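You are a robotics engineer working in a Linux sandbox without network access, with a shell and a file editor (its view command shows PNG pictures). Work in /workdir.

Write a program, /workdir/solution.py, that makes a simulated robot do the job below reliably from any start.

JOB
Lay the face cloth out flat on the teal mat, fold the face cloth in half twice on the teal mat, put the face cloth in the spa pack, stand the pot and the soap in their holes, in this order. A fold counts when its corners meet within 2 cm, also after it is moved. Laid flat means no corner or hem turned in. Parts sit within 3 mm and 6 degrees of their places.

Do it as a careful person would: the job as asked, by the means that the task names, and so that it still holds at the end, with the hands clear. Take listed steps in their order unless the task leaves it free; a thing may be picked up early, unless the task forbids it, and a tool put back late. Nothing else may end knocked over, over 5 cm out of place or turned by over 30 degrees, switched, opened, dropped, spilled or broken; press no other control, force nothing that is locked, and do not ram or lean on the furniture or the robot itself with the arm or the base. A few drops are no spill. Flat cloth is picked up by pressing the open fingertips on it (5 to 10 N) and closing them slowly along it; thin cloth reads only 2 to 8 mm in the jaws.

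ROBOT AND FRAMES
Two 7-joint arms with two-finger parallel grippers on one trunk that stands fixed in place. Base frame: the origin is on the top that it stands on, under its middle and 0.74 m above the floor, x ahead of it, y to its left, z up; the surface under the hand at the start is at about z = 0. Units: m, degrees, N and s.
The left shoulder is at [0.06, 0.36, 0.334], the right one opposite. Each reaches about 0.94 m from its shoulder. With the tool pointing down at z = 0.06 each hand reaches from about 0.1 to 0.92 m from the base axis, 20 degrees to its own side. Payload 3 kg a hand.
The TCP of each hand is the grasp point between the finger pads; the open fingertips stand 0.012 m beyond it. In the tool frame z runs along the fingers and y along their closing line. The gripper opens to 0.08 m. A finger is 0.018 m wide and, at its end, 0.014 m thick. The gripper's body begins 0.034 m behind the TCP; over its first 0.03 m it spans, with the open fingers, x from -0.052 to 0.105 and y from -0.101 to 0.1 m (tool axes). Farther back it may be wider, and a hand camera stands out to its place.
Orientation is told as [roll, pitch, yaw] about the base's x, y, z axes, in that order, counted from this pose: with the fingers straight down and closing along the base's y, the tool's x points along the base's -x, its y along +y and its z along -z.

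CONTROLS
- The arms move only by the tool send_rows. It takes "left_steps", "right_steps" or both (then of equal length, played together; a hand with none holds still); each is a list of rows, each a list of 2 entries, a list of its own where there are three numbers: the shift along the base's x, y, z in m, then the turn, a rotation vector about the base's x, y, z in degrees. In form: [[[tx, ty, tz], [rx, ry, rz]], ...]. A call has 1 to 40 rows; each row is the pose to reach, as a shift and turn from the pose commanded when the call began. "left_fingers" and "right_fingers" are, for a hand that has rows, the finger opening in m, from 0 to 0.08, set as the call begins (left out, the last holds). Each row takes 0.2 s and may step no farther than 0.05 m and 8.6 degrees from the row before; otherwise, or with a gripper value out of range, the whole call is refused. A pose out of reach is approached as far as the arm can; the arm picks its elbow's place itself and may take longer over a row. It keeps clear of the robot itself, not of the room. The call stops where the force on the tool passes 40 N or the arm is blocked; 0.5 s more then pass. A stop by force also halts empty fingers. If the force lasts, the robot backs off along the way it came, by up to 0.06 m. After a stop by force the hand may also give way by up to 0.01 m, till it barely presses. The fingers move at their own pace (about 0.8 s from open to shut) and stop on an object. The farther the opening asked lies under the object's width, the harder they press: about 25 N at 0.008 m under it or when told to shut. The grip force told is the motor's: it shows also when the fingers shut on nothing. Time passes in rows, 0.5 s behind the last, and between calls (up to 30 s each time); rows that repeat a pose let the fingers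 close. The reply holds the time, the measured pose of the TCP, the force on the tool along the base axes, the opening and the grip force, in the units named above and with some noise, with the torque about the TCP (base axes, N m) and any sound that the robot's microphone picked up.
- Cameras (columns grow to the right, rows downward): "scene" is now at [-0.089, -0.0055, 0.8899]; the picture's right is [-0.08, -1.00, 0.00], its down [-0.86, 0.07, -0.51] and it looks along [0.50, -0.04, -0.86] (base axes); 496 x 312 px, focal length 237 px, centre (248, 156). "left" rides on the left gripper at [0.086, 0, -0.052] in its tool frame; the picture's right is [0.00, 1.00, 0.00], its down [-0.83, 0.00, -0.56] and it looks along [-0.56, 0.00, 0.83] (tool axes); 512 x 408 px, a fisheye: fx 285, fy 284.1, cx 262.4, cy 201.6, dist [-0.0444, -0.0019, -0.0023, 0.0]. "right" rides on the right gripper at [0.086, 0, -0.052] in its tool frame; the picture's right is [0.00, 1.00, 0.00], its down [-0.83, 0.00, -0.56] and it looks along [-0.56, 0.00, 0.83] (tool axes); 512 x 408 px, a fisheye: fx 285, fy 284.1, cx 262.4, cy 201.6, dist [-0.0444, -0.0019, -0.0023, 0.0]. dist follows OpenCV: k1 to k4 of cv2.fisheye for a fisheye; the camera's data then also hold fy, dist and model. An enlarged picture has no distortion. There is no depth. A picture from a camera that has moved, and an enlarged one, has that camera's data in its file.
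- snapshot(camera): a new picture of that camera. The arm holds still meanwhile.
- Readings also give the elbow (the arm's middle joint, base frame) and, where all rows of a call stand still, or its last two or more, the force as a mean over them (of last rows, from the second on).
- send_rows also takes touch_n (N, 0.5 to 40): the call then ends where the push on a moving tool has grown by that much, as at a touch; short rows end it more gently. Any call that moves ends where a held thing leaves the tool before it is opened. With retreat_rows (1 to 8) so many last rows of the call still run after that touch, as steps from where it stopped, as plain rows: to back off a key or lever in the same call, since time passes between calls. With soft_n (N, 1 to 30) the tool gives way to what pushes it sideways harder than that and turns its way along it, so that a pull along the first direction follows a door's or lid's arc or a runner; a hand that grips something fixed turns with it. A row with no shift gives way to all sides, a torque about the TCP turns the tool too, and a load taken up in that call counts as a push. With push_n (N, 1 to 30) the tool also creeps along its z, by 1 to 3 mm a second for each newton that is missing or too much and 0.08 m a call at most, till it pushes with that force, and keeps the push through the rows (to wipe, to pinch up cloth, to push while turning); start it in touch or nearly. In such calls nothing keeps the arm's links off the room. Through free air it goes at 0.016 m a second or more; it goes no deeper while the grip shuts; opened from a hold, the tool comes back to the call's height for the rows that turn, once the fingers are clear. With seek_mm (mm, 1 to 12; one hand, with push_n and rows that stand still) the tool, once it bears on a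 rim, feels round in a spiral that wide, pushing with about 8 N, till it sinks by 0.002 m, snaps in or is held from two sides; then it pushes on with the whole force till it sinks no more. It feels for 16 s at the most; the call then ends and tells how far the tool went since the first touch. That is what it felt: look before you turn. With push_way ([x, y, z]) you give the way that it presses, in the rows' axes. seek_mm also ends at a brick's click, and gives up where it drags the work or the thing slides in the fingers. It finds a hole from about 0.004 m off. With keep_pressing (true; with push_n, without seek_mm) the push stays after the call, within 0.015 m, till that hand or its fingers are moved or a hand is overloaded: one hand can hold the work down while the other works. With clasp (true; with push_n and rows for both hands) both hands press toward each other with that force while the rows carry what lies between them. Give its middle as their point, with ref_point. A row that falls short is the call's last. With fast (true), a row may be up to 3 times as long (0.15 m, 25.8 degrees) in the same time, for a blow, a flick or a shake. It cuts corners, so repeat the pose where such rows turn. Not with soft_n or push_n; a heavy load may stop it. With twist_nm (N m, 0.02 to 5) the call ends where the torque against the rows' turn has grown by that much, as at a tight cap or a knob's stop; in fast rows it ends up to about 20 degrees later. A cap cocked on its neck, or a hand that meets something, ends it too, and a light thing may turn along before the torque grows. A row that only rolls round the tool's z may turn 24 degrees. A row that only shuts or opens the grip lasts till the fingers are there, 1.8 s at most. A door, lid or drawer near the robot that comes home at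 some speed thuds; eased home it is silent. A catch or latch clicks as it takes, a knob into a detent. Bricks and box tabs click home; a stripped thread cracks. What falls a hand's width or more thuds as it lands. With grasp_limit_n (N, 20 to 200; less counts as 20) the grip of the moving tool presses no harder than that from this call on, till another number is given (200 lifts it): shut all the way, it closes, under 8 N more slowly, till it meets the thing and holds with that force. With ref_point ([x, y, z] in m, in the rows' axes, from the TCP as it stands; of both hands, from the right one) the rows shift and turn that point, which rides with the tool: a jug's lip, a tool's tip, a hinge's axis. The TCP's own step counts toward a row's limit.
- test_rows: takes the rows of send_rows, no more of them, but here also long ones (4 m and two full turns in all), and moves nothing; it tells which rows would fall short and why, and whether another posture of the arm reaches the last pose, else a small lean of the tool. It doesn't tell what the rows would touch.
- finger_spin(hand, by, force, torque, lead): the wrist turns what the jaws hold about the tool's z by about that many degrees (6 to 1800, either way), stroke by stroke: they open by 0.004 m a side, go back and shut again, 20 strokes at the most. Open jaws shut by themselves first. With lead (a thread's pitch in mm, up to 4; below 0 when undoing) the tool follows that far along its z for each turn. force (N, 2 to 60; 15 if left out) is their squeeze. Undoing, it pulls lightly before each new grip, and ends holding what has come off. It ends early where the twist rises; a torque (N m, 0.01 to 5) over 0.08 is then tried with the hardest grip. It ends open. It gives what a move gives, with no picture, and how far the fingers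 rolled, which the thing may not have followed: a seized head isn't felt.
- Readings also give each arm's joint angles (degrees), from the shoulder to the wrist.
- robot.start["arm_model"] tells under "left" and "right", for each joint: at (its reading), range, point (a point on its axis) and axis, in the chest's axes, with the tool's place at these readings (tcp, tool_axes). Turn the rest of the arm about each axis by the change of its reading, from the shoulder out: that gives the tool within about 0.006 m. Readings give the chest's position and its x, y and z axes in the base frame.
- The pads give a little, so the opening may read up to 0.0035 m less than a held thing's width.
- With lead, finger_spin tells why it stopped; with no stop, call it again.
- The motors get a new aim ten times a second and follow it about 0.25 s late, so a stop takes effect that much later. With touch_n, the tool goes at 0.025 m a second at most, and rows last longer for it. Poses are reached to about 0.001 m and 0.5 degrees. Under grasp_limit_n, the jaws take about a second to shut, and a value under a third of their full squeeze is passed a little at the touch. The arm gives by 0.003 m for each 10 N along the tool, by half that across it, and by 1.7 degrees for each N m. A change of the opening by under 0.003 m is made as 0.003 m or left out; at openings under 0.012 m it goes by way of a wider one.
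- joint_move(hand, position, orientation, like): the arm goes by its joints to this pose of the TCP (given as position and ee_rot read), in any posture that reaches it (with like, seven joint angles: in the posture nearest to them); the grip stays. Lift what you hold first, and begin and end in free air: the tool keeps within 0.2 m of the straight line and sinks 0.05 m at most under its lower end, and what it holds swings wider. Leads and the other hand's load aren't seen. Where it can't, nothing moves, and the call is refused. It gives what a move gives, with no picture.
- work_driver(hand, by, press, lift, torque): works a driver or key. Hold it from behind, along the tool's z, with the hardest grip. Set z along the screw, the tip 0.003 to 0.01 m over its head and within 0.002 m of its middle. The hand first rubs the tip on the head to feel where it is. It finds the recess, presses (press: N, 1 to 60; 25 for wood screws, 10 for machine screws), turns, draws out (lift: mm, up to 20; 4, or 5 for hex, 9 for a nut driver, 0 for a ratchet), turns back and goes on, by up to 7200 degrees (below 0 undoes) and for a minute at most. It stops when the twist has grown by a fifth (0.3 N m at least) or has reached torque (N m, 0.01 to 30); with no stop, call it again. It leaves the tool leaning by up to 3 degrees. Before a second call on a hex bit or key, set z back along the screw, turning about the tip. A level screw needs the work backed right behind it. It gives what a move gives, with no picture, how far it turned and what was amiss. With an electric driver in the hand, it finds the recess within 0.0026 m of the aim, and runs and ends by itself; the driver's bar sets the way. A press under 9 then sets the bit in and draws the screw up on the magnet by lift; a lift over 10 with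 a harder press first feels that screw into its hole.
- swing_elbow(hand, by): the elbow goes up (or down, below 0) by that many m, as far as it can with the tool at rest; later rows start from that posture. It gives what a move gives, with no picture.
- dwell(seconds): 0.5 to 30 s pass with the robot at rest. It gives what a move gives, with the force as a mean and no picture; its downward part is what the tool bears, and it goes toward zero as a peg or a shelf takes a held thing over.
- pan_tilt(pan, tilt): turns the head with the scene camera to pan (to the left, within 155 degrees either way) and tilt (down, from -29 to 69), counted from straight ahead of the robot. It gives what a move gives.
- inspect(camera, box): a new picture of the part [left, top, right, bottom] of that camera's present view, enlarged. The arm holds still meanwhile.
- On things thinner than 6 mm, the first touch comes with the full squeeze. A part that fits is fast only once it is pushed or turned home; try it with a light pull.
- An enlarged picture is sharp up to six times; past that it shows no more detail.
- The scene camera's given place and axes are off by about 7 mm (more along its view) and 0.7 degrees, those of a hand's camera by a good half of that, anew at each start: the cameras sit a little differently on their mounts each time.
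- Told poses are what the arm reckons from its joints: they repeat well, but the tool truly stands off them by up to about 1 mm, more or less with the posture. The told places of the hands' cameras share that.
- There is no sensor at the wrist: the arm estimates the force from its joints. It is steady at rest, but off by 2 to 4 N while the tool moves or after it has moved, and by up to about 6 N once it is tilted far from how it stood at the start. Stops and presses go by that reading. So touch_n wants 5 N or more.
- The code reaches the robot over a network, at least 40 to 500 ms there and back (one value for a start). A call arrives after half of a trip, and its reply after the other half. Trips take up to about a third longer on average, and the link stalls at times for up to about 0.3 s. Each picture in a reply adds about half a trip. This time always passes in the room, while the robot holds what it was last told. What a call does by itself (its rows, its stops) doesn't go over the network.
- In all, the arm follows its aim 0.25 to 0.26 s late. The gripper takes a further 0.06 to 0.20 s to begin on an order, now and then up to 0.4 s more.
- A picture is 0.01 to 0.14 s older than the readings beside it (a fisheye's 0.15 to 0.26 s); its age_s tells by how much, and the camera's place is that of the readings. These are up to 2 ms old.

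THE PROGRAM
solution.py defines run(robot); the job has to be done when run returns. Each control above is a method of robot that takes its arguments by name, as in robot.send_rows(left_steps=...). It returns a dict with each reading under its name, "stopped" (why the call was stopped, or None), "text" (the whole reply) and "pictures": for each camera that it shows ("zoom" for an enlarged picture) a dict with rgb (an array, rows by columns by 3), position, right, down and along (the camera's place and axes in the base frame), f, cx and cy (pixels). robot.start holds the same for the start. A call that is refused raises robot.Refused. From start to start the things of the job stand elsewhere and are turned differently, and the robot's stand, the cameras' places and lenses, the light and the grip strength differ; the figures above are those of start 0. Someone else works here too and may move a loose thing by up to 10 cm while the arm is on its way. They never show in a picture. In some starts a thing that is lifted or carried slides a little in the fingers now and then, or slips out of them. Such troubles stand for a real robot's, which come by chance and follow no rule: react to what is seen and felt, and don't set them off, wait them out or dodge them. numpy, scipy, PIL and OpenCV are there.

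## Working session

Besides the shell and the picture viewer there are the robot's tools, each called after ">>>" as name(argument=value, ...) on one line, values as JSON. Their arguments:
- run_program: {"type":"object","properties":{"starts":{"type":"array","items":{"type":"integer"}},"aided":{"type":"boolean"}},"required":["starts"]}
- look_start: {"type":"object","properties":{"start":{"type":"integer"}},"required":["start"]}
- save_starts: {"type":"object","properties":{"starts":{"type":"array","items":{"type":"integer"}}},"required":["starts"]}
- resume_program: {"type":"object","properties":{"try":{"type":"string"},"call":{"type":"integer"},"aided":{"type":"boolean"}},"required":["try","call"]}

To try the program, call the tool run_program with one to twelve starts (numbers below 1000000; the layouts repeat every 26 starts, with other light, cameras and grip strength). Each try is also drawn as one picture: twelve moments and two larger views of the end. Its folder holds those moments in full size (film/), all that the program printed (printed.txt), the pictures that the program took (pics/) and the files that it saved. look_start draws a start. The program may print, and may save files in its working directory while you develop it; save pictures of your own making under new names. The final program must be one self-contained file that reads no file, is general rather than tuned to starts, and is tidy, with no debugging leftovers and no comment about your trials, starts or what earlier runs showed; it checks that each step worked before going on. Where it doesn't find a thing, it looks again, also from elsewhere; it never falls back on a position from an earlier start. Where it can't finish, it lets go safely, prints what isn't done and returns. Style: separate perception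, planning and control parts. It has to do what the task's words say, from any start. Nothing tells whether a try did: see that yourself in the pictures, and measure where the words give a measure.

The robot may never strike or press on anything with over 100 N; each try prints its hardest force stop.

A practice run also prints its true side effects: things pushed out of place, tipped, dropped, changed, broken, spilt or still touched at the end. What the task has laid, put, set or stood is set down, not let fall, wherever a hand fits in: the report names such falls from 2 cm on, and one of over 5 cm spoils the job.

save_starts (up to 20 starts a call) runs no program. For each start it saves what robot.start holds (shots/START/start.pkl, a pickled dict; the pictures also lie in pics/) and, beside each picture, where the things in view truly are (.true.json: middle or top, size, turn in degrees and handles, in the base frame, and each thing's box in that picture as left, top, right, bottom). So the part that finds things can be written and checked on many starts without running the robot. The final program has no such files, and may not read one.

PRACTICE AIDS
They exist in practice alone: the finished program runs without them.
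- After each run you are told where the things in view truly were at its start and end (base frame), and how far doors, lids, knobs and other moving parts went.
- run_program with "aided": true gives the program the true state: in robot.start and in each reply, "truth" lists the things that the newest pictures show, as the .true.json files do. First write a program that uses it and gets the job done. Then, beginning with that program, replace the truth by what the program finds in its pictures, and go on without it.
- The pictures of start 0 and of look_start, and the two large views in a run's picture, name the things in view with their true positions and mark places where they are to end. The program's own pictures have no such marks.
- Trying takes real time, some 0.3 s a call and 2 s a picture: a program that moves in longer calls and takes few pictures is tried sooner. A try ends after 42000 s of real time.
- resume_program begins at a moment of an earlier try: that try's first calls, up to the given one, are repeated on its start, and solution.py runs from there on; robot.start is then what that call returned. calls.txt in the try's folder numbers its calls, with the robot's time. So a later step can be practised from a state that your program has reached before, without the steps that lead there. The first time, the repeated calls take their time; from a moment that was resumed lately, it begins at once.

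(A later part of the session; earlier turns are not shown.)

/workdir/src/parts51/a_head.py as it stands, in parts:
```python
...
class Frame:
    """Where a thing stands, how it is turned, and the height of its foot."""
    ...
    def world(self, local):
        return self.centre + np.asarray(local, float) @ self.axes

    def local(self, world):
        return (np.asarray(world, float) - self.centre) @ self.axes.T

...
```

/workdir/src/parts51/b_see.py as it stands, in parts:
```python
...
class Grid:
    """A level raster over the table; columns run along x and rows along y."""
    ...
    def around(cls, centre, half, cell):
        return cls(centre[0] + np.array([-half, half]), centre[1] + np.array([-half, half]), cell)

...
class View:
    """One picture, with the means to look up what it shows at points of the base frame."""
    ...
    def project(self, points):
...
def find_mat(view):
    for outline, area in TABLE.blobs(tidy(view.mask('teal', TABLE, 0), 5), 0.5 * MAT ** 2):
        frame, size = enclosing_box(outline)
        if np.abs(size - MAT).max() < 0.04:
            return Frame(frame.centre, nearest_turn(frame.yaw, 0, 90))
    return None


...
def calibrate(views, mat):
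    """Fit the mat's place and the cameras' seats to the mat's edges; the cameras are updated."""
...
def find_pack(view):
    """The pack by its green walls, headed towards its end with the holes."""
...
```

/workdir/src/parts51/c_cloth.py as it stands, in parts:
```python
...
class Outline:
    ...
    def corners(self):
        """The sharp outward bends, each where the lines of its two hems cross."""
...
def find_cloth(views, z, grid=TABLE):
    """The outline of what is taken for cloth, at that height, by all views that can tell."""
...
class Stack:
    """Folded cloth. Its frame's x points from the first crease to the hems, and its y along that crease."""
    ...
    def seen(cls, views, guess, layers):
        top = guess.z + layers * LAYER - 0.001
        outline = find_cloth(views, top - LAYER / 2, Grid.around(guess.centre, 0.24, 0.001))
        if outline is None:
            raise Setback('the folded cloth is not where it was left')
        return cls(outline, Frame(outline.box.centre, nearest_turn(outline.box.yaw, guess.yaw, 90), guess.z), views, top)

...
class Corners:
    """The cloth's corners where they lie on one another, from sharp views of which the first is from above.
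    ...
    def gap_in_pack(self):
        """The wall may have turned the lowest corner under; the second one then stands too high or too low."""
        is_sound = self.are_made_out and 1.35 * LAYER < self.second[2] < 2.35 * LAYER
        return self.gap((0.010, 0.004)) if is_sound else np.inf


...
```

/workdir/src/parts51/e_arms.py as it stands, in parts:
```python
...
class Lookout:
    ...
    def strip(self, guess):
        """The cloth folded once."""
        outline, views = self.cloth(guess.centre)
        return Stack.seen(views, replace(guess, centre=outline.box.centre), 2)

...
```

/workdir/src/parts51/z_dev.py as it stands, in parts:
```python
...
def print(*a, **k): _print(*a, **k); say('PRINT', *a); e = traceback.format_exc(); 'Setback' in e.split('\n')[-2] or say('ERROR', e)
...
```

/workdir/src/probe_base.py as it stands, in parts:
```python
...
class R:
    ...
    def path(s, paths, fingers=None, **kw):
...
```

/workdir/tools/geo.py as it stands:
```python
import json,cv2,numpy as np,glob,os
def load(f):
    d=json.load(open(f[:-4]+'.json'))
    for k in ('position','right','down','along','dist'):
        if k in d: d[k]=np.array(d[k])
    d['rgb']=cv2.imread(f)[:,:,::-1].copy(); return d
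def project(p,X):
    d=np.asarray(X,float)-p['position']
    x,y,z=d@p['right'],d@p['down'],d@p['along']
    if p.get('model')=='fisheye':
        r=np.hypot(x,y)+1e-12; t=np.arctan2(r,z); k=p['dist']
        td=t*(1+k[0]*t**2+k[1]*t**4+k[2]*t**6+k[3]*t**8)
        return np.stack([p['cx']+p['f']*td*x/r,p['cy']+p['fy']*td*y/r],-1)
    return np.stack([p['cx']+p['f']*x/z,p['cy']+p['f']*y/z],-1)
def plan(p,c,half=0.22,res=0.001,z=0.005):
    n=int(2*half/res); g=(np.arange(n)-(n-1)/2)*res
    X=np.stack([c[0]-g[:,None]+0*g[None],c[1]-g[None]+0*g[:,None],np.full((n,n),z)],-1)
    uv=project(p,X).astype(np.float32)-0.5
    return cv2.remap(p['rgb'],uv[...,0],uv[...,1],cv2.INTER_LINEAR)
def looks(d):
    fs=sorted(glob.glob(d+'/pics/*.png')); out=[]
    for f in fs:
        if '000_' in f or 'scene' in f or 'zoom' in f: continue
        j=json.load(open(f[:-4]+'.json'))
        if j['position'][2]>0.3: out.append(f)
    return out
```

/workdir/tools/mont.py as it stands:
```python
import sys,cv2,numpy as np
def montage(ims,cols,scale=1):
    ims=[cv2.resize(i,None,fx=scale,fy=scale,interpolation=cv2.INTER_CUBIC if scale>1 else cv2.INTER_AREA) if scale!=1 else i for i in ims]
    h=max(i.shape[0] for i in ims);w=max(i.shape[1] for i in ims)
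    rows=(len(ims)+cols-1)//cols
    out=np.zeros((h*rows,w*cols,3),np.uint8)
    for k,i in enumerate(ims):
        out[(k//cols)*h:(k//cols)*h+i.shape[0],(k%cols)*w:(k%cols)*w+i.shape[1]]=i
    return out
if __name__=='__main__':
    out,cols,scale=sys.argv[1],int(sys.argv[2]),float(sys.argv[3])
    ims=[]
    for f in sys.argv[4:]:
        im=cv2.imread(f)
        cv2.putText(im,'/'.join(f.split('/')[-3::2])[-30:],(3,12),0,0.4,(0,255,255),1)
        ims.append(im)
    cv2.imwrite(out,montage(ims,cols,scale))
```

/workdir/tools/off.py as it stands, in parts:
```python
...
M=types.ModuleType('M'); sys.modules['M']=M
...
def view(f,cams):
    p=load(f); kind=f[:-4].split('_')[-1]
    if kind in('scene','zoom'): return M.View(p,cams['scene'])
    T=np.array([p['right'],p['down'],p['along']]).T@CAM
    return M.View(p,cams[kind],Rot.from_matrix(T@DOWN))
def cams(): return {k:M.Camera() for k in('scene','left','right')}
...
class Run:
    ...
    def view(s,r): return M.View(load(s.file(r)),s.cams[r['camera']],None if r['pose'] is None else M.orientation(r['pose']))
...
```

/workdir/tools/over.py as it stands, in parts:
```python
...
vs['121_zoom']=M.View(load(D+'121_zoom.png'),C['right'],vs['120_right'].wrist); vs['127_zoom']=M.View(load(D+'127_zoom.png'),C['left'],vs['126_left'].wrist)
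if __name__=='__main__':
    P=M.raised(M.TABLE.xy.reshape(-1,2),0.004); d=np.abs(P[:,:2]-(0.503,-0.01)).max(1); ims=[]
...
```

```bash
cd /workdir; ls runs/052_start23 runs/052_start13; cat > tools/ends.py <<'E'
import sys,re,json,numpy as np
txt=open(sys.argv[1]).read()
for blk in re.split(r'\n(?=start \d+:)',txt):
    s=re.match(r'start (\d+)',blk.strip())[1]
    end=blk[blk.index('at the end'):]
    c=np.array(json.loads(re.search(r'own corners (\[\[.*?\]\])',end)[1]))
    g=lambda n:(np.array(json.loads((m:=re.search(n+r' middle (\[.*?\]), turned ([-\d.]+)',end))[1])),float(m[2]))
    (pk,py),(pot,_),(so,sy)=g('spa pack'),g('night cream pot'),g('boxed soap')
    A=np.array([[np.cos(np.radians(py)),np.sin(np.radians(py))],[-np.sin(np.radians(py)),np.cos(np.radians(py))]])
    loc=lambda p,h:np.round((A@(p[:2]-pk[:2])-h)*1000,1)
    print(s,'gap xy %.1f  3d %.1f'%(max(np.hypot(*(a-b)[:2]) for a in c for b in c)*1000,max(np.linalg.norm(a-b) for a in c for b in c)*1000),'pot',loc(pot,(0.1033,-0.0516)),pot[2],'soap',loc(so,(0.1033,0.036)),so[2],'turn',(sy-py+90)%180-90)
E
cat > /tmp/r52.txt <<'E'
start 13: at the end its own corners [[0.624, 0.22, 0.011], [0.634, 0.226, 0.019], [0.618, 0.228, 0.027], [0.628, 0.238, 0.008]] spa pack middle [0.567, 0.345, 0.018], turned 90.0 degrees; night cream pot middle [0.619, 0.448, 0.024], turned -70.0 degrees; boxed soap middle [0.532, 0.447, 0.022], turned -90.0 degrees
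start 14: at the end its own corners [[0.607, 0.215, 0.012], [0.616, 0.219, 0.02], [0.601, 0.219, 0.029], [0.609, 0.222, 0.007]] spa pack middle [0.569, 0.346, 0.018], turned 89.0 degrees; night cream pot middle [0.622, 0.449, 0.024], turned 82.0 degrees; boxed soap middle [0.535, 0.45, 0.022], turned -91.0 degrees
start 15: at the end its own corners [[0.598, 0.396, 0.011], [0.606, 0.394, 0.021], [0.593, 0.394, 0.025], [0.604, 0.384, 0.007]] spa pack middle [0.565, 0.341, 0.018], turned 92.0 degrees; night cream pot middle [0.614, 0.446, 0.024], turned 67.0 degrees; boxed soap middle [0.527, 0.442, 0.022], turned 92.0 degrees
start 16: at the end its own corners [[0.636, 0.374, 0.012], [0.639, 0.364, 0.02], [0.623, 0.367, 0.025], [0.632, 0.372, 0.007]] spa pack middle [0.566, 0.337, 0.018], turned 92.0 degrees; night cream pot middle [0.615, 0.441, 0.024], turned 88.0 degrees; boxed soap middle [0.529, 0.439, 0.022], turned 92.0 degrees
start 17: at the end its own corners [[0.642, 0.375, 0.012], [0.636, 0.363, 0.007], [0.636, 0.361, 0.028], [0.643, 0.363, 0.02]] spa pack middle [0.572, 0.34, 0.018], turned 88.0 degrees; night cream pot middle [0.629, 0.441, 0.024], turned -29.0 degrees; boxed soap middle [0.54, 0.443, 0.022], turned 88.0 degrees
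start 18: at the end its own corners [[0.623, 0.369, 0.01], [0.625, 0.363, 0.017], [0.614, 0.363, 0.024], [0.626, 0.351, 0.007]] spa pack middle [0.551, 0.337, 0.018], turned 88.0 degrees; night cream pot middle [0.608, 0.438, 0.024], turned -100.0 degrees; boxed soap middle [0.521, 0.44, 0.022], turned 87.0 degrees
start 19: at the end its own corners [[0.591, 0.209, 0.012], [0.6, 0.211, 0.019], [0.584, 0.214, 0.026], [0.6, 0.222, 0.007]] spa pack middle [0.571, 0.345, 0.018], turned 83.0 degrees; night cream pot middle [0.636, 0.44, 0.024], turned 81.0 degrees; boxed soap middle [0.55, 0.451, 0.022], turned -97.0 degrees
start 20: at the end its own corners [[0.626, 0.392, 0.014], [0.621, 0.379, 0.007], [0.624, 0.387, 0.026], [0.633, 0.387, 0.016]] spa pack middle [0.587, 0.343, 0.018], turned 86.0 degrees; night cream pot middle [0.646, 0.442, 0.024], turned 91.0 degrees; boxed soap middle [0.56, 0.448, 0.022], turned -94.0 degrees
start 21: at the end its own corners [[0.604, 0.547, 0.01], [0.6, 0.534, 0.007], [0.604, 0.545, 0.025], [0.618, 0.544, 0.02]] spa pack middle [0.55, 0.43, 0.018], turned -91.0 degrees; night cream pot middle [0.496, 0.329, 0.024], turned 51.0 degrees; boxed soap middle [0.582, 0.327, 0.022], turned -91.0 degrees
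start 22: at the end its own corners [[0.619, 0.388, 0.014], [0.611, 0.376, 0.007], [0.618, 0.371, 0.027], [0.623, 0.376, 0.023]] spa pack middle [0.573, 0.346, 0.018], turned 92.0 degrees; night cream pot middle [0.62, 0.45, 0.024], turned 156.0 degrees; boxed soap middle [0.533, 0.447, 0.022], turned 92.0 degrees
start 24: at the end its own corners [[0.598, 0.222, 0.007], [0.583, 0.228, 0.007], [0.602, 0.227, 0.025], [0.594, 0.219, 0.018]] spa pack middle [0.557, 0.342, 0.018], turned 94.0 degrees; night cream pot middle [0.601, 0.448, 0.024], turned -122.0 degrees; boxed soap middle [0.515, 0.443, 0.022], turned 94.0 degrees
E
python3 tools/ends.py /tmp/r52.txt; tail -45 runs/052_start23/calls.txt | cut -c1-260
```

```text
runs/052_start13:
calls.txt
film
film.png
pics
printed.txt
solution.py

runs/052_start23:
calls.txt
film
film.png
pics
printed.txt
solution.py
13 gap xy 18.4  3d 23.7 pot [-0.3 -0.4] 0.024 soap [-1.3 -1. ] 0.022 turn 0.0
14 gap xy 15.0  3d 23.6 pot [0.6 0.4] 0.024 soap [ 0.1 -0.2] 0.022 turn 0.0
15 gap xy 14.9  3d 23.3 pot [-0.1 -1. ] 0.024 soap [-1.  -1.5] 0.022 turn 0.0
16 gap xy 16.3  3d 20.7 pot [-1.1 -1. ] 0.024 soap [-0.1 -2.6] 0.022 turn 0.0
17 gap xy 15.2  3d 22.1 pot [-0.4 -1.8] 0.024 soap [-1.5 -0.4] 0.022 turn 0.0
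18 gap xy 18.2  3d 24.0 pot [-0.4 -1.8] 0.024 soap [-1.4 -2.4] 0.022 turn -1.0
19 gap xy 17.9  3d 26.1 pot [-1.1 -1.3] 0.024 soap [-0.6 -2.2] 0.022 turn 0.0
20 gap xy 14.4  3d 20.8 pot [-0.4 -0.4] 0.024 soap [-0.4 -1.7] 0.022 turn 0.0
21 gap xy 20.6  3d 24.4 pot [-1.4 -0.6] 0.024 soap [-0.9 -2.2] 0.022 turn 0.0
22 gap xy 17.0  3d 21.8 pot [-1.  1.] 0.024 soap [-1.   0.5] 0.022 turn 0.0
24 gap xy 19.0  3d 26.2 pot [-0.6  0.3] 0.024 soap [ 0.4 -1.1] 0.022 turn 0.0
200 407.8 s send_rows
201 408.8 s send_rows
202 410.1 s send_rows
203 413.5 s send_rows
204 415.3 s send_rows
205 416.9 s send_rows
206 421.0 s send_rows
207 424.1 s send_rows
208 427.3 s send_rows
209 428.9 s send_rows
210 433.4 s send_rows
211 434.7 s dwell
212 435.1 s snapshot
213 435.6 s snapshot
214 439.7 s send_rows
215 440.1 s test_rows
216 442.3 s send_rows
217 445.2 s send_rows
218 446.6 s send_rows
219 449.1 s send_rows
220 452.8 s send_rows
221 455.2 s send_rows
222 458.6 s send_rows
223 460.0 s dwell
224 460.3 s snapshot
225 460.8 s snapshot
226 461.6 s snapshot
227 465.2 s send_rows
228 470.4 s send_rows
229 471.4 s send_rows
230 475.7 s joint_move
231 479.8 s send_rows
232 484.1 s send_rows
233 487.4 s send_rows
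234 488.7 s dwell
235 489.1 s snapshot
236 492.7 s send_rows
237 498.5 s send_rows
238 500.9 s send_rows
239 503.8 s send_rows
240 508.9 s send_rows
241 512.3 s send_rows
242 513.6 s dwell
243 514.0 s snapshot
244 517.6 s send_rows
```

View /workdir/runs/052_start23/film.png

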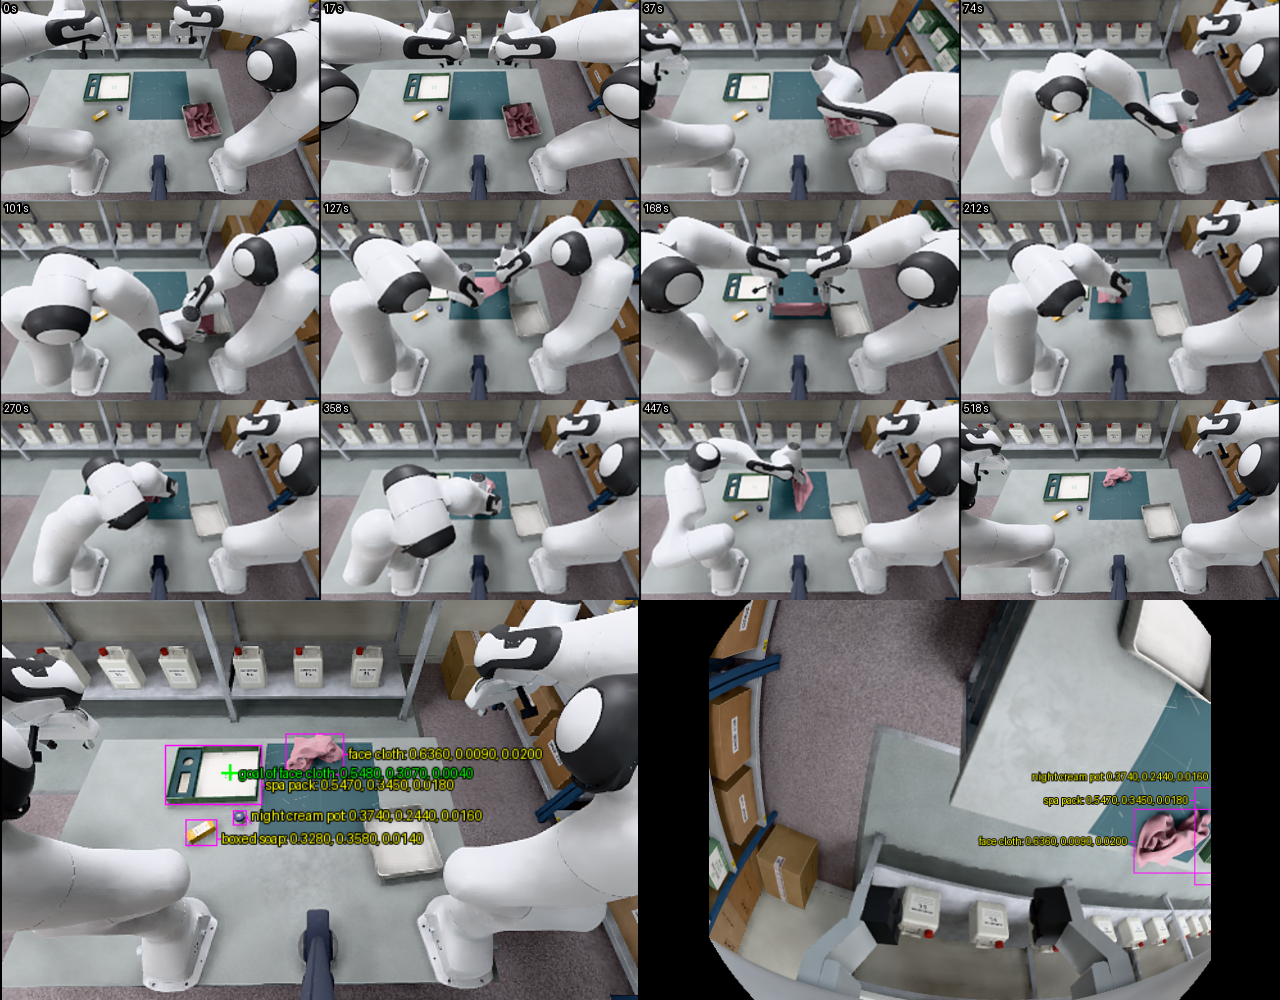

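```bash
cd /workdir; ls runs/052_start21/pics | grep -v json | tr '\n' ' '; echo; cat runs/052_start21/pics/$(ls runs/052_start21/pics | grep zoom.json | tail -1); echo; cat runs/052_start21/pics/$(ls runs/052_start21/pics | grep left.json | tail -1); cat tools/off.py; ls tools; for s in 13 14 15 16 17 18 19 20 21 22 23 24; do echo $s $(ls runs/052_start$s/pics | grep -c zoom.png); done
```

```text
000_left.png 000_right.png 000_scene.png 001_scene.png 004_left.png 005_right.png 009_left.png 010_right.png 014_left.png 015_right.png 016_scene.png 021_left.png 022_scene.png 027_right.png 037_right.png 048_right.png 055_left.png 067_right.png 083_left.png 084_right.png 103_left.png 104_right.png 117_left.png 118_right.png 130_left.png 134_left.png 135_zoom.png 138_left.png 139_zoom.png 142_left.png 143_zoom.png 146_left.png 147_zoom.png 151_left.png 154_left.png 168_left.png 172_left.png 175_left.png 176_zoom.png 179_left.png 180_zoom.png 183_left.png 184_zoom.png 187_left.png 188_zoom.png 192_left.png 193_right.png 194_scene.png 198_left.png 213_left.png 214_right.png 229_left.png 230_right.png 246_left.png 247_right.png 260_left.png 261_right.png 275_left.png 276_right.png 287_left.png 290_left.png 291_zoom.png 294_left.png 295_zoom.png 298_left.png 300_zoom.png 303_left.png 304_zoom.png 307_left.png 310_left.png 323_left.png 327_left.png 330_left.png 331_zoom.png 334_left.png 335_zoom.png 338_left.png 339_zoom.png 342_left.png 343_zoom.png 346_left.png 347_right.png 348_scene.png 352_left.png 372_left.png 373_right.png 392_left.png 393_right.png 407_left.png 408_right.png 421_left.png 422_right.png 433_left.png 434_right.png 445_left.png 448_left.png 449_zoom.png 452_left.png 453_zoom.png 456_left.png 457_zoom.png 460_left.png 461_zoom.png 464_left.png 468_left.png 480_left.png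 483_left.png 487_left.png 488_zoom.png 491_left.png 492_zoom.png 495_left.png 496_zoom.png 499_left.png 500_zoom.png 503_left.png 504_scene.png 507_left.png 510_left.png 511_scene.png 514_left.png 517_left.png 520_left.png 524_left.png 527_left.png 531_left.png 534_left.png 541_left.png 548_left.png 551_left.png 554_left.png 557_left.png 561_left.png 564_left.png 568_left.png 571_left.png 578_left.png 586_right.png 594_right.png 
{"position": [0.7021, 0.5286, 0.2286], "right": [1.0, -0.0032, -0.0023], "down": [-0.0025, -0.9687, 0.2481], "along": [-0.0031, -0.2481, -0.9687], "f": 1079.2, "cx": 783.6, "cy": 549.2, "age_s": 0.239}
{"position": [0.583, 0.327, 0.1833], "right": [0.0235, 0.9997, -0.0047], "down": [0.9874, -0.0225, 0.1568], "along": [0.1566, -0.0083, -0.9877], "f": 285.0, "cx": 262.4, "cy": 201.6, "fy": 284.1, "dist": [-0.0444, -0.0019, -0.0023, 0.0], "model": "fisheye", "age_s": 0.26}"""Offline helpers: load the program's parts and saved pictures."""
import sys,glob,json,os,types,numpy as np,cv2
sys.path.insert(0,'/workdir/tools')
from geo import load
from mont import montage
from scipy.spatial.transform import Rotation as Rot
M=types.ModuleType('M'); sys.modules['M']=M
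exec(compile(''.join(open(f).read() for f in sorted(glob.glob('/workdir/src/parts/[a-y]_*.py'))),'main','exec'),M.__dict__)
CAM=np.array([[0,1,0],[-0.829,0,-0.559],[-0.559,0,0.829]]); DOWN=np.diag([-1.,1,-1])
def view(f,cams):
    p=load(f); kind=f[:-4].split('_')[-1]
    if kind in('scene','zoom'): return M.View(p,cams['scene'])
    T=np.array([p['right'],p['down'],p['along']]).T@CAM
    return M.View(p,cams[kind],Rot.from_matrix(T@DOWN))
def cams(): return {k:M.Camera() for k in('scene','left','right')}
def truth(s,n,k='centre'):
    return next((t for t in json.load(open(f'/workdir/shots/{s%26}/pics/000_scene.true.json'))['things'] if t['name']==n and k in t),None)
def plan(v,c,half,res,z):
    n=int(2*half/res); g=(np.arange(n)-(n-1)/2)*res
    X=np.stack([c[0]-g[:,None]+0*g[None],c[1]-g[None]+0*g[:,None],np.full((n,n),z)],-1)
    uv=v.project(X).astype(np.float32)-0.5
    im=cv2.remap(np.asarray(v.picture['rgb'],np.uint8),uv[...,0],uv[...,1],cv2.INTER_CUBIC)[:,:,::-1].copy()
    return im,(lambda p:(int(round((c[1]-p[1])/res+(n-1)/2)),int(round((c[0]-p[0])/res+(n-1)/2))))
import pickle
class Run:
    """A try made with the development wrapper."""
    def __init__(s,d):
        s.d=d if d.startswith('/') else '/workdir/runs/'+d; s.start=int(s.d.split('start')[-1]); R=pickle.load(open(s.d+'/rec.pkl','rb')); s.rec=R['rec']; s.notes=R.get('notes')
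        s.cams={k:M.Camera(c,m) for k,(c,m) in R['cams'].items()}; s.log=open(s.d+'/log.txt').read().split('\n')
        fs=sorted((f for f in glob.glob(s.d+'/pics/*.png') if not os.path.basename(f).startswith('000_')),key=lambda f:int(os.path.basename(f).split('_')[0]))
        if 'VAR 0' in s.log[0]: fs=fs[-len(s.rec):]
        for r,f in zip(s.rec,fs):
            assert f[:-4].split('_')[-1]==('zoom' if r['control']=='inspect' else r['camera']),(f,r['n'],r['camera'])
            r['file']=f
    def file(s,r): return r['file']
    def view(s,r): return M.View(load(s.file(r)),s.cams[r['camera']],None if r['pose'] is None else M.orientation(r['pose']))
    def at(s,n): return next(r for r in s.rec if r['n']==n)
    def lines(s,pat):
        import re; return [(int(l[:4]),l) for l in s.log if re.search(pat,l) and l[:4].strip().isdigit()]
def tru(r,name,key='centre'): return next((t for t in r['truth'] if t['name']==name and key in t),None)
def runs(*ns): return [Run(d) for n in ns for d in sorted(glob.glob('/workdir/runs/%03d_start*'%n),key=lambda d:int(d.split('start')[-1])) if os.path.exists(d+'/rec.pkl')]
build.sh
corners.py
dry.py
ed.py
ends.py
expo.py
film.py
flats.py
folds.py
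gaps.py
geo.py
lab.sh
last.sh
lay.sh
lies.py
looks.py
mont.py
off.py
oldset.py
over.py
plans.py
res.sh
show.py
sil.py
stacks.py
stows.py
strips.py
trans.py
tri.py
zooms.py
13 32
14 16
15 20
16 8
17 24
18 24
19 28
20 48
21 24
22 16
23 8
24 20
```

```bash
cd /workdir; cat > tools/final_gaps.py <<'E'
"""Replay the last corner check of tries made with the final build; compare with the true end corners."""
import sys,re
from off import *
def replay(d, c):
    fs=sorted((f for f in glob.glob(d+'/pics/*.png') if not os.path.basename(f).startswith('000_')),key=lambda f:int(os.path.basename(f).split('_')[0]))
    C=cams(); mat=M.find_mat(view(fs[0],C)); hands=[f for f in fs if f.endswith(('left.png','right.png'))]
    M.calibrate([view(f,C) for f in hands[:6]],mat)
    z=[i for i,f in enumerate(fs) if f.endswith('zoom.png')][-4:]
    views=[]
    for i in z:
        v=view(fs[i-1],C); views.append(M.View(load(fs[i]),v.camera,v.wrist))
    top=view(fs[z[0]-2],C); pk=M.find_pack(top) or M.find_pack(view(fs[z[0]-3],C))
    tip=c[:,:2].mean(0); o=M.find_cloth([top],0.024,M.Grid.around(tip,0.24,0.001))
    side=int(np.sign((tip-o.box.centre)[1]))
    sq=M.Stack.seen([top],M.Frame(o.box.centre,0,M.BAY_FLOOR),4)
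    K=M.Corners(sq,side,views); F=M.Frame(sq.frame.world(sq.tip(side)),sq.frame.yaw)
    return K,F,side,views,sq
if __name__=='__main__':
    run=sys.argv[1]; ims=[]
    for blk in re.split(r'\n(?=start \d+:)',open(sys.argv[2]).read()):
        s=re.match(r'start (\d+)',blk.strip())[1]; c=np.array(json.loads(re.search(r'own corners (\[\[.*?\]\])',blk[blk.index('at the end'):])[1]))
        K,F,side,views,sq=replay(f'/workdir/runs/{run}_start{s}',c)
        mm=lambda v:np.round(np.asarray(v)*1000,1).tolist()
        T=np.c_[F.local(c[:,:2])*(1,side),c[:,2]-0.004]; T=T[np.argsort(T[:,2])]
        print(s,'est %.1f true %.1f'%(K.gap_in_pack()*1000,max(np.hypot(*(a-b)[:2]) for a in c for b in c)*1000),'\n   true',mm(T),'\n   out ',mm(sorted(K.standing_out,key=lambda p:p[2])),'top',mm(K.top),'above',mm(K.from_above))
        if s in sys.argv[3:]:
            for v in views:
                im=np.ascontiguousarray(np.asarray(v.picture['rgb'],np.uint8)[:,:,::-1])
                for p,col in zip(c[np.argsort(c[:,2])],((255,0,0),(0,255,0),(0,255,255),(0,0,255))): cv2.circle(im,tuple(np.rint(v.project(p)).astype(int).tolist()),4,col,1)
                ims.append(cv2.resize(im,(460,460)))
    if ims: cv2.imwrite('/tmp/fg.png',np.vstack([np.hstack(ims[i:i+4]) for i in range(0,len(ims),4)]))
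E
cd tools; python3 final_gaps.py 052 /tmp/r52.txt 21 24 13
```

```text
13 est 19.4 true 18.4 
   true [[-7.4, -15.5, 4.0], [-8.5, 2.9, 7.0], [0.5, -4.6, 15.0], [-15.7, -4.1, 23.0]] 
   out  [[-8.3, 2.1, 8.8], [1.0, -4.4, 18.8]] top [-17.0, -5.5] above [[0.9, -4.3], [-8.3, 2.3]]
14 est 17.5 true 15.0 
   true [[-7.6, -9.4, 3.0], [-7.7, -2.2, 8.0], [-0.1, -8.4, 16.0], [-14.6, -4.4, 25.0]] 
   out  [[-7.9, -2.2, 8.5], [-0.5, -7.9, 15.8]] top [-17.0, -6.2] above [[-0.6, -7.9], [-8.0, -2.2]]
15 est 18.1 true 14.9 
   true [[-6.0, -13.5, 3.0], [-7.9, -0.3, 7.0], [-0.9, -4.7, 17.0], [-13.3, -0.6, 21.0]] 
   out  [[-8.4, 0.2, 11.5], [-0.4, -5.0, 17.8]] top [-14.0, -0.8] above [[-0.5, -5.0], [-8.6, 0.2]]
16 est 17.6 true 16.3 
   true [[-7.3, 2.4, 3.0], [-3.0, 3.8, 8.0], [-1.4, -6.5, 16.0], [-16.9, -1.4, 21.0]] 
   out  [[-0.1, 2.9, 11.0], [1.1, -6.9, 17.5]] top [-15.3, -0.8] above [[1.2, -7.1], [-0.3, 2.9]]
17 est 18.3 true 15.2 
   true [[-7.7, -7.3, 3.0], [-1.1, 4.4, 8.0], [-0.7, -7.6, 16.0], [-7.8, -9.3, 24.0]] 
   out  [[-0.3, 4.2, 12.5]] top [-9.3, -11.7] above [[0.2, -8.5], [-0.3, 4.1]]
18 est inf true 18.2 
   true [[2.6, -16.4, 3.0], [1.4, 1.8, 6.0], [2.8, -4.4, 13.0], [-8.1, -3.3, 20.0]] 
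   out  [[-0.5, -15.4, 2.8], [-0.8, 3.0, 10.0], [0.4, -3.5, 17.5]] top [-11.5, -1.0] above [[0.7, -3.3], [-0.9, 3.0]]
19 est 17.5 true 17.9 
   true [[-5.7, -18.2, 3.0], [-8.6, -2.7, 8.0], [-1.2, -8.2, 15.0], [-17.0, -4.4, 22.0]] 
   out  [[-8.5, -2.1, 8.8], [-1.6, -6.9, 14.5]] top [-17.2, -4.5] above [[-1.1, -6.7], [-8.4, -2.0]]
20 est 16.7 true 14.4 
   true [[-13.2, -9.7, 3.0], [-5.8, 2.1, 10.0], [0.1, -4.2, 12.0], [-8.7, -2.4, 22.0]] 
   out  [[-6.8, 3.0, 10.0], [-0.2, -2.7, 16.5]] top [-10.0, -1.5] above [[-0.6, -2.2], [-7.0, 3.0]]
21 est 22.9 true 20.6 
   true [[-20.4, -10.6, 3.0], [-15.4, 2.1, 6.0], [-1.7, -1.9, 16.0], [-15.6, 0.1, 21.0]] 
   out  [[-13.7, 2.6, 10.0], [-0.8, -2.0, 15.3]] top [-14.5, -0.0] above [[-1.0, -2.0], [-14.0, 2.5]]
22 est 17.1 true 17.0 
   true [[-11.6, -6.9, 3.0], [-1.9, 3.8, 10.0], [0.2, -8.7, 19.0], [-5.5, -12.9, 23.0]] 
   out  [[-2.4, 3.3, 10.0], [0.6, -7.8, 18.5]] top [-5.8, -13.0] above [[0.5, -8.0], [-2.6, 3.8]]
24 est inf true 19.0 
   true [[-5.7, -8.8, 3.0], [-21.2, -13.4, 3.0], [-9.4, -5.5, 14.0], [-2.2, -14.2, 21.0]] 
   out  [[-2.0, -6.2, 3.3], [-5.9, -3.4, 10.8], [1.5, -12.3, 15.8]] top [3.0, -12.2] above [[2.2, -12.4], [-1.8, -6.3], [-5.9, -2.7]]
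```

```bash
cd /workdir/tools; sed -i 's/side=int(np.sign((tip-o.box.centre)\[1\]))/side=-int(np.sign((tip-o.box.centre)[1]))/; s/M.Frame(o.box.centre,0,M.BAY_FLOOR)/M.Frame(o.box.centre,-90*side,M.BAY_FLOOR)/' final_gaps.py; python3 final_gaps.py 052 /tmp/r52.txt 21 24 13
```

```text
13 est inf true 18.4 
   true [[-15.5, -7.4, 4.0], [2.9, -8.5, 7.0], [-4.6, 0.5, 15.0], [-4.1, -15.7, 23.0]] 
   out  [[1.9, -8.3, 8.0], [-4.4, 1.0, 18.8]] top [-5.5, -17.0] above [[2.3, -8.3], [-4.3, 0.9]]
14 est 16.8 true 15.0 
   true [[-9.4, -7.6, 3.0], [-2.2, -7.7, 8.0], [-8.4, -0.1, 16.0], [-4.4, -14.6, 25.0]] 
   out  [[-2.2, -7.9, 8.5], [-7.9, -0.5, 15.8]] top [-6.0, -17.2] above [[-2.2, -8.0], [-7.9, -0.6]]
15 est 14.3 true 14.9 
   true [[-13.5, -6.0, 3.0], [-0.3, -7.9, 7.0], [-4.7, -0.9, 17.0], [-0.6, -13.3, 21.0]] 
   out  [[0.2, -8.4, 11.5], [-5.0, -0.4, 17.8]] top [-0.8, -14.0] above [[0.2, -8.6], [-5.0, -0.5]]
16 est 17.6 true 16.3 
   true [[2.4, -7.3, 3.0], [3.8, -3.0, 8.0], [-6.5, -1.4, 16.0], [-1.4, -16.9, 21.0]] 
   out  [[2.9, -0.1, 11.0], [-6.9, 1.1, 17.5]] top [-0.8, -15.3] above [[2.9, -0.3], [-7.1, 1.2]]
17 est 18.3 true 15.2 
   true [[-7.3, -7.7, 3.0], [4.4, -1.1, 8.0], [-7.6, -0.7, 16.0], [-9.3, -7.8, 24.0]] 
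   out  [[4.2, -0.3, 12.5]] top [-11.7, -9.3] above [[4.1, -0.3], [-8.5, 0.2]]
18 est 18.4 true 18.2 
   true [[-16.4, 2.6, 3.0], [1.8, 1.4, 6.0], [-4.4, 2.8, 13.0], [-3.3, -8.1, 20.0]] 
   out  [[-15.4, -0.5, 2.8], [3.0, -0.8, 10.0], [-3.5, 0.4, 17.5]] top [-1.0, -11.5] above [[3.0, -0.9], [-3.3, 0.7]]
19 est 16.4 true 17.9 
   true [[-18.2, -5.7, 3.0], [-2.7, -8.6, 8.0], [-8.2, -1.2, 15.0], [-4.4, -17.0, 22.0]] 
   out  [[-2.1, -8.5, 8.8], [-6.9, -1.4, 15.3]] top [-4.5, -17.2] above [[-2.0, -8.4], [-6.7, -1.1]]
20 est 11.5 true 14.4 
   true [[-9.7, -13.2, 3.0], [2.1, -5.8, 10.0], [-4.2, 0.1, 12.0], [-2.4, -8.7, 22.0]] 
   out  [[3.0, -6.8, 10.0], [-2.7, -0.2, 16.5]] top [-1.5, -10.0] above [[3.0, -7.0], [-2.2, -0.6]]
21 est 17.7 true 20.6 
   true [[-10.6, -20.4, 3.0], [2.1, -15.4, 6.0], [-1.9, -1.7, 16.0], [0.1, -15.6, 21.0]] 
   out  [[2.6, -13.7, 10.0], [-2.0, -0.8, 15.3]] top [-0.0, -14.5] above [[2.5, -14.0], [-2.0, -1.0]]
22 est 17.1 true 17.0 
   true [[-6.9, -11.6, 3.0], [3.8, -1.9, 10.0], [-8.7, 0.2, 19.0], [-12.9, -5.5, 23.0]] 
   out  [[3.3, -2.4, 10.0], [-7.8, 0.6, 18.5]] top [-13.0, -5.8] above [[3.8, -2.6], [-8.0, 0.5]]
24 est 13.0 true 19.0 
   true [[-8.8, -5.7, 3.0], [-13.4, -21.2, 3.0], [-5.5, -9.4, 14.0], [-14.2, -2.2, 21.0]] 
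   out  [[-6.2, -2.0, 3.3], [-3.4, -5.9, 10.8], [-12.3, 1.5, 15.8]] top [-12.2, 3.0] above [[-2.7, -5.9], [-6.3, -1.8], [-12.4, 2.2]]
```

View /tmp/fg.png

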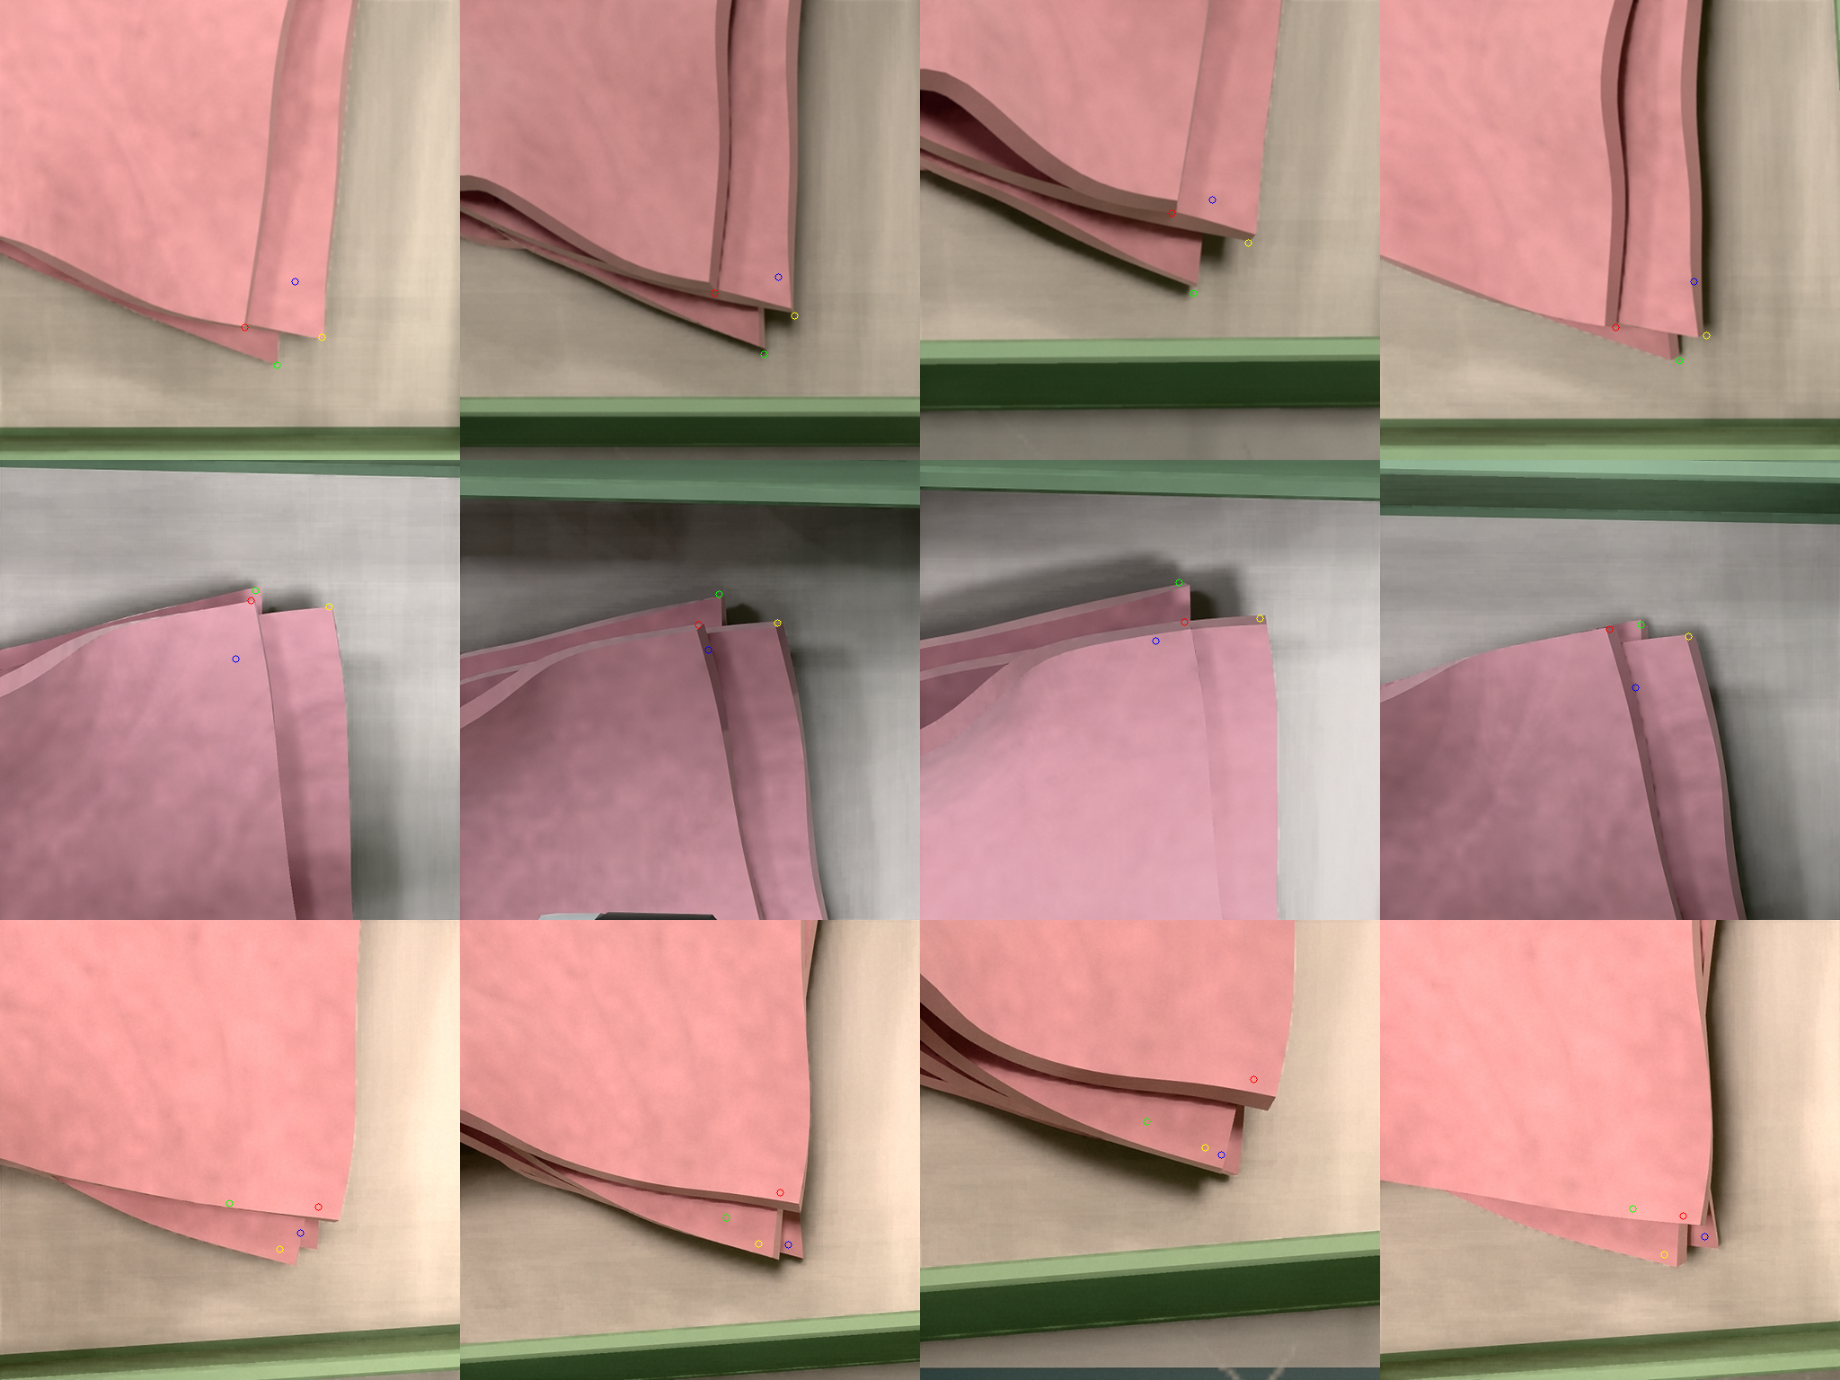

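```bash
cd /workdir; cat tools/gaps.py; for d in runs/04[0-6]_start*; do echo ${d%%_*}; done | uniq -c; grep -c "LAY pack" runs/0[34]*_start*/log.txt | awk -F'[_:]' '{a[$1]+=$NF} END{for(k in a) if(a[k]) print k,a[k]}' | sort
```

```text
import sys; sys.path.insert(0,'/workdir/tools')
from off import *
from corners import samples
class Sq:
    def __init__(s,note):
        z=0.004 if note['top']>0.025 else 0.0; s.top=z+0.023; s.frame=M.Frame(np.array(note['centre']),note['yaw'],z); s.t=s.frame.local(note['tips']['left'])
    def tip(s,side): return s.t
for where,hid in(('pack',(0.010,0.004)),('mat',(0.004,0.008))):
    E=[]
    for R,note,zs,q in samples(*map(int,sys.argv[1].split(','))):
        if (note['top']<0.025)==(where=='pack'): continue
        sq=Sq(note); side=note['hands']['left']; S=max(M.length(a[:2]-b[:2]) for a in q for b in q)*1000
        try: c=M.Corners(sq,side,[R.view(r) for r in zs])
        except M.Setback: print(R.start,'unreadable',S); continue
        g=c.gap(hid)*1000; d=np.round((q[:,:2]-q[1,:2])@sq.frame.axes.T*(1,-1 if side<0 else 1)*1000).astype(int)
        if S<45: E.append(g-S)
        print('%s %d n%-3d S %4.1f est %4.1f rest %d h2 %4.1f heights %-24s x %s u %s'%(where,R.start,note['n'],S,g,c.rest_on_lowest_layer,c.second[2]*1000,sorted(round(k[2]*1000) for k in c.standing_out),d[:,0],d[:,1]))
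    print(where,np.mean(E),np.std(E))
      1 runs/044
     12 runs/045
     12 runs/046
runs/037 14
runs/038 19
runs/045 16
```

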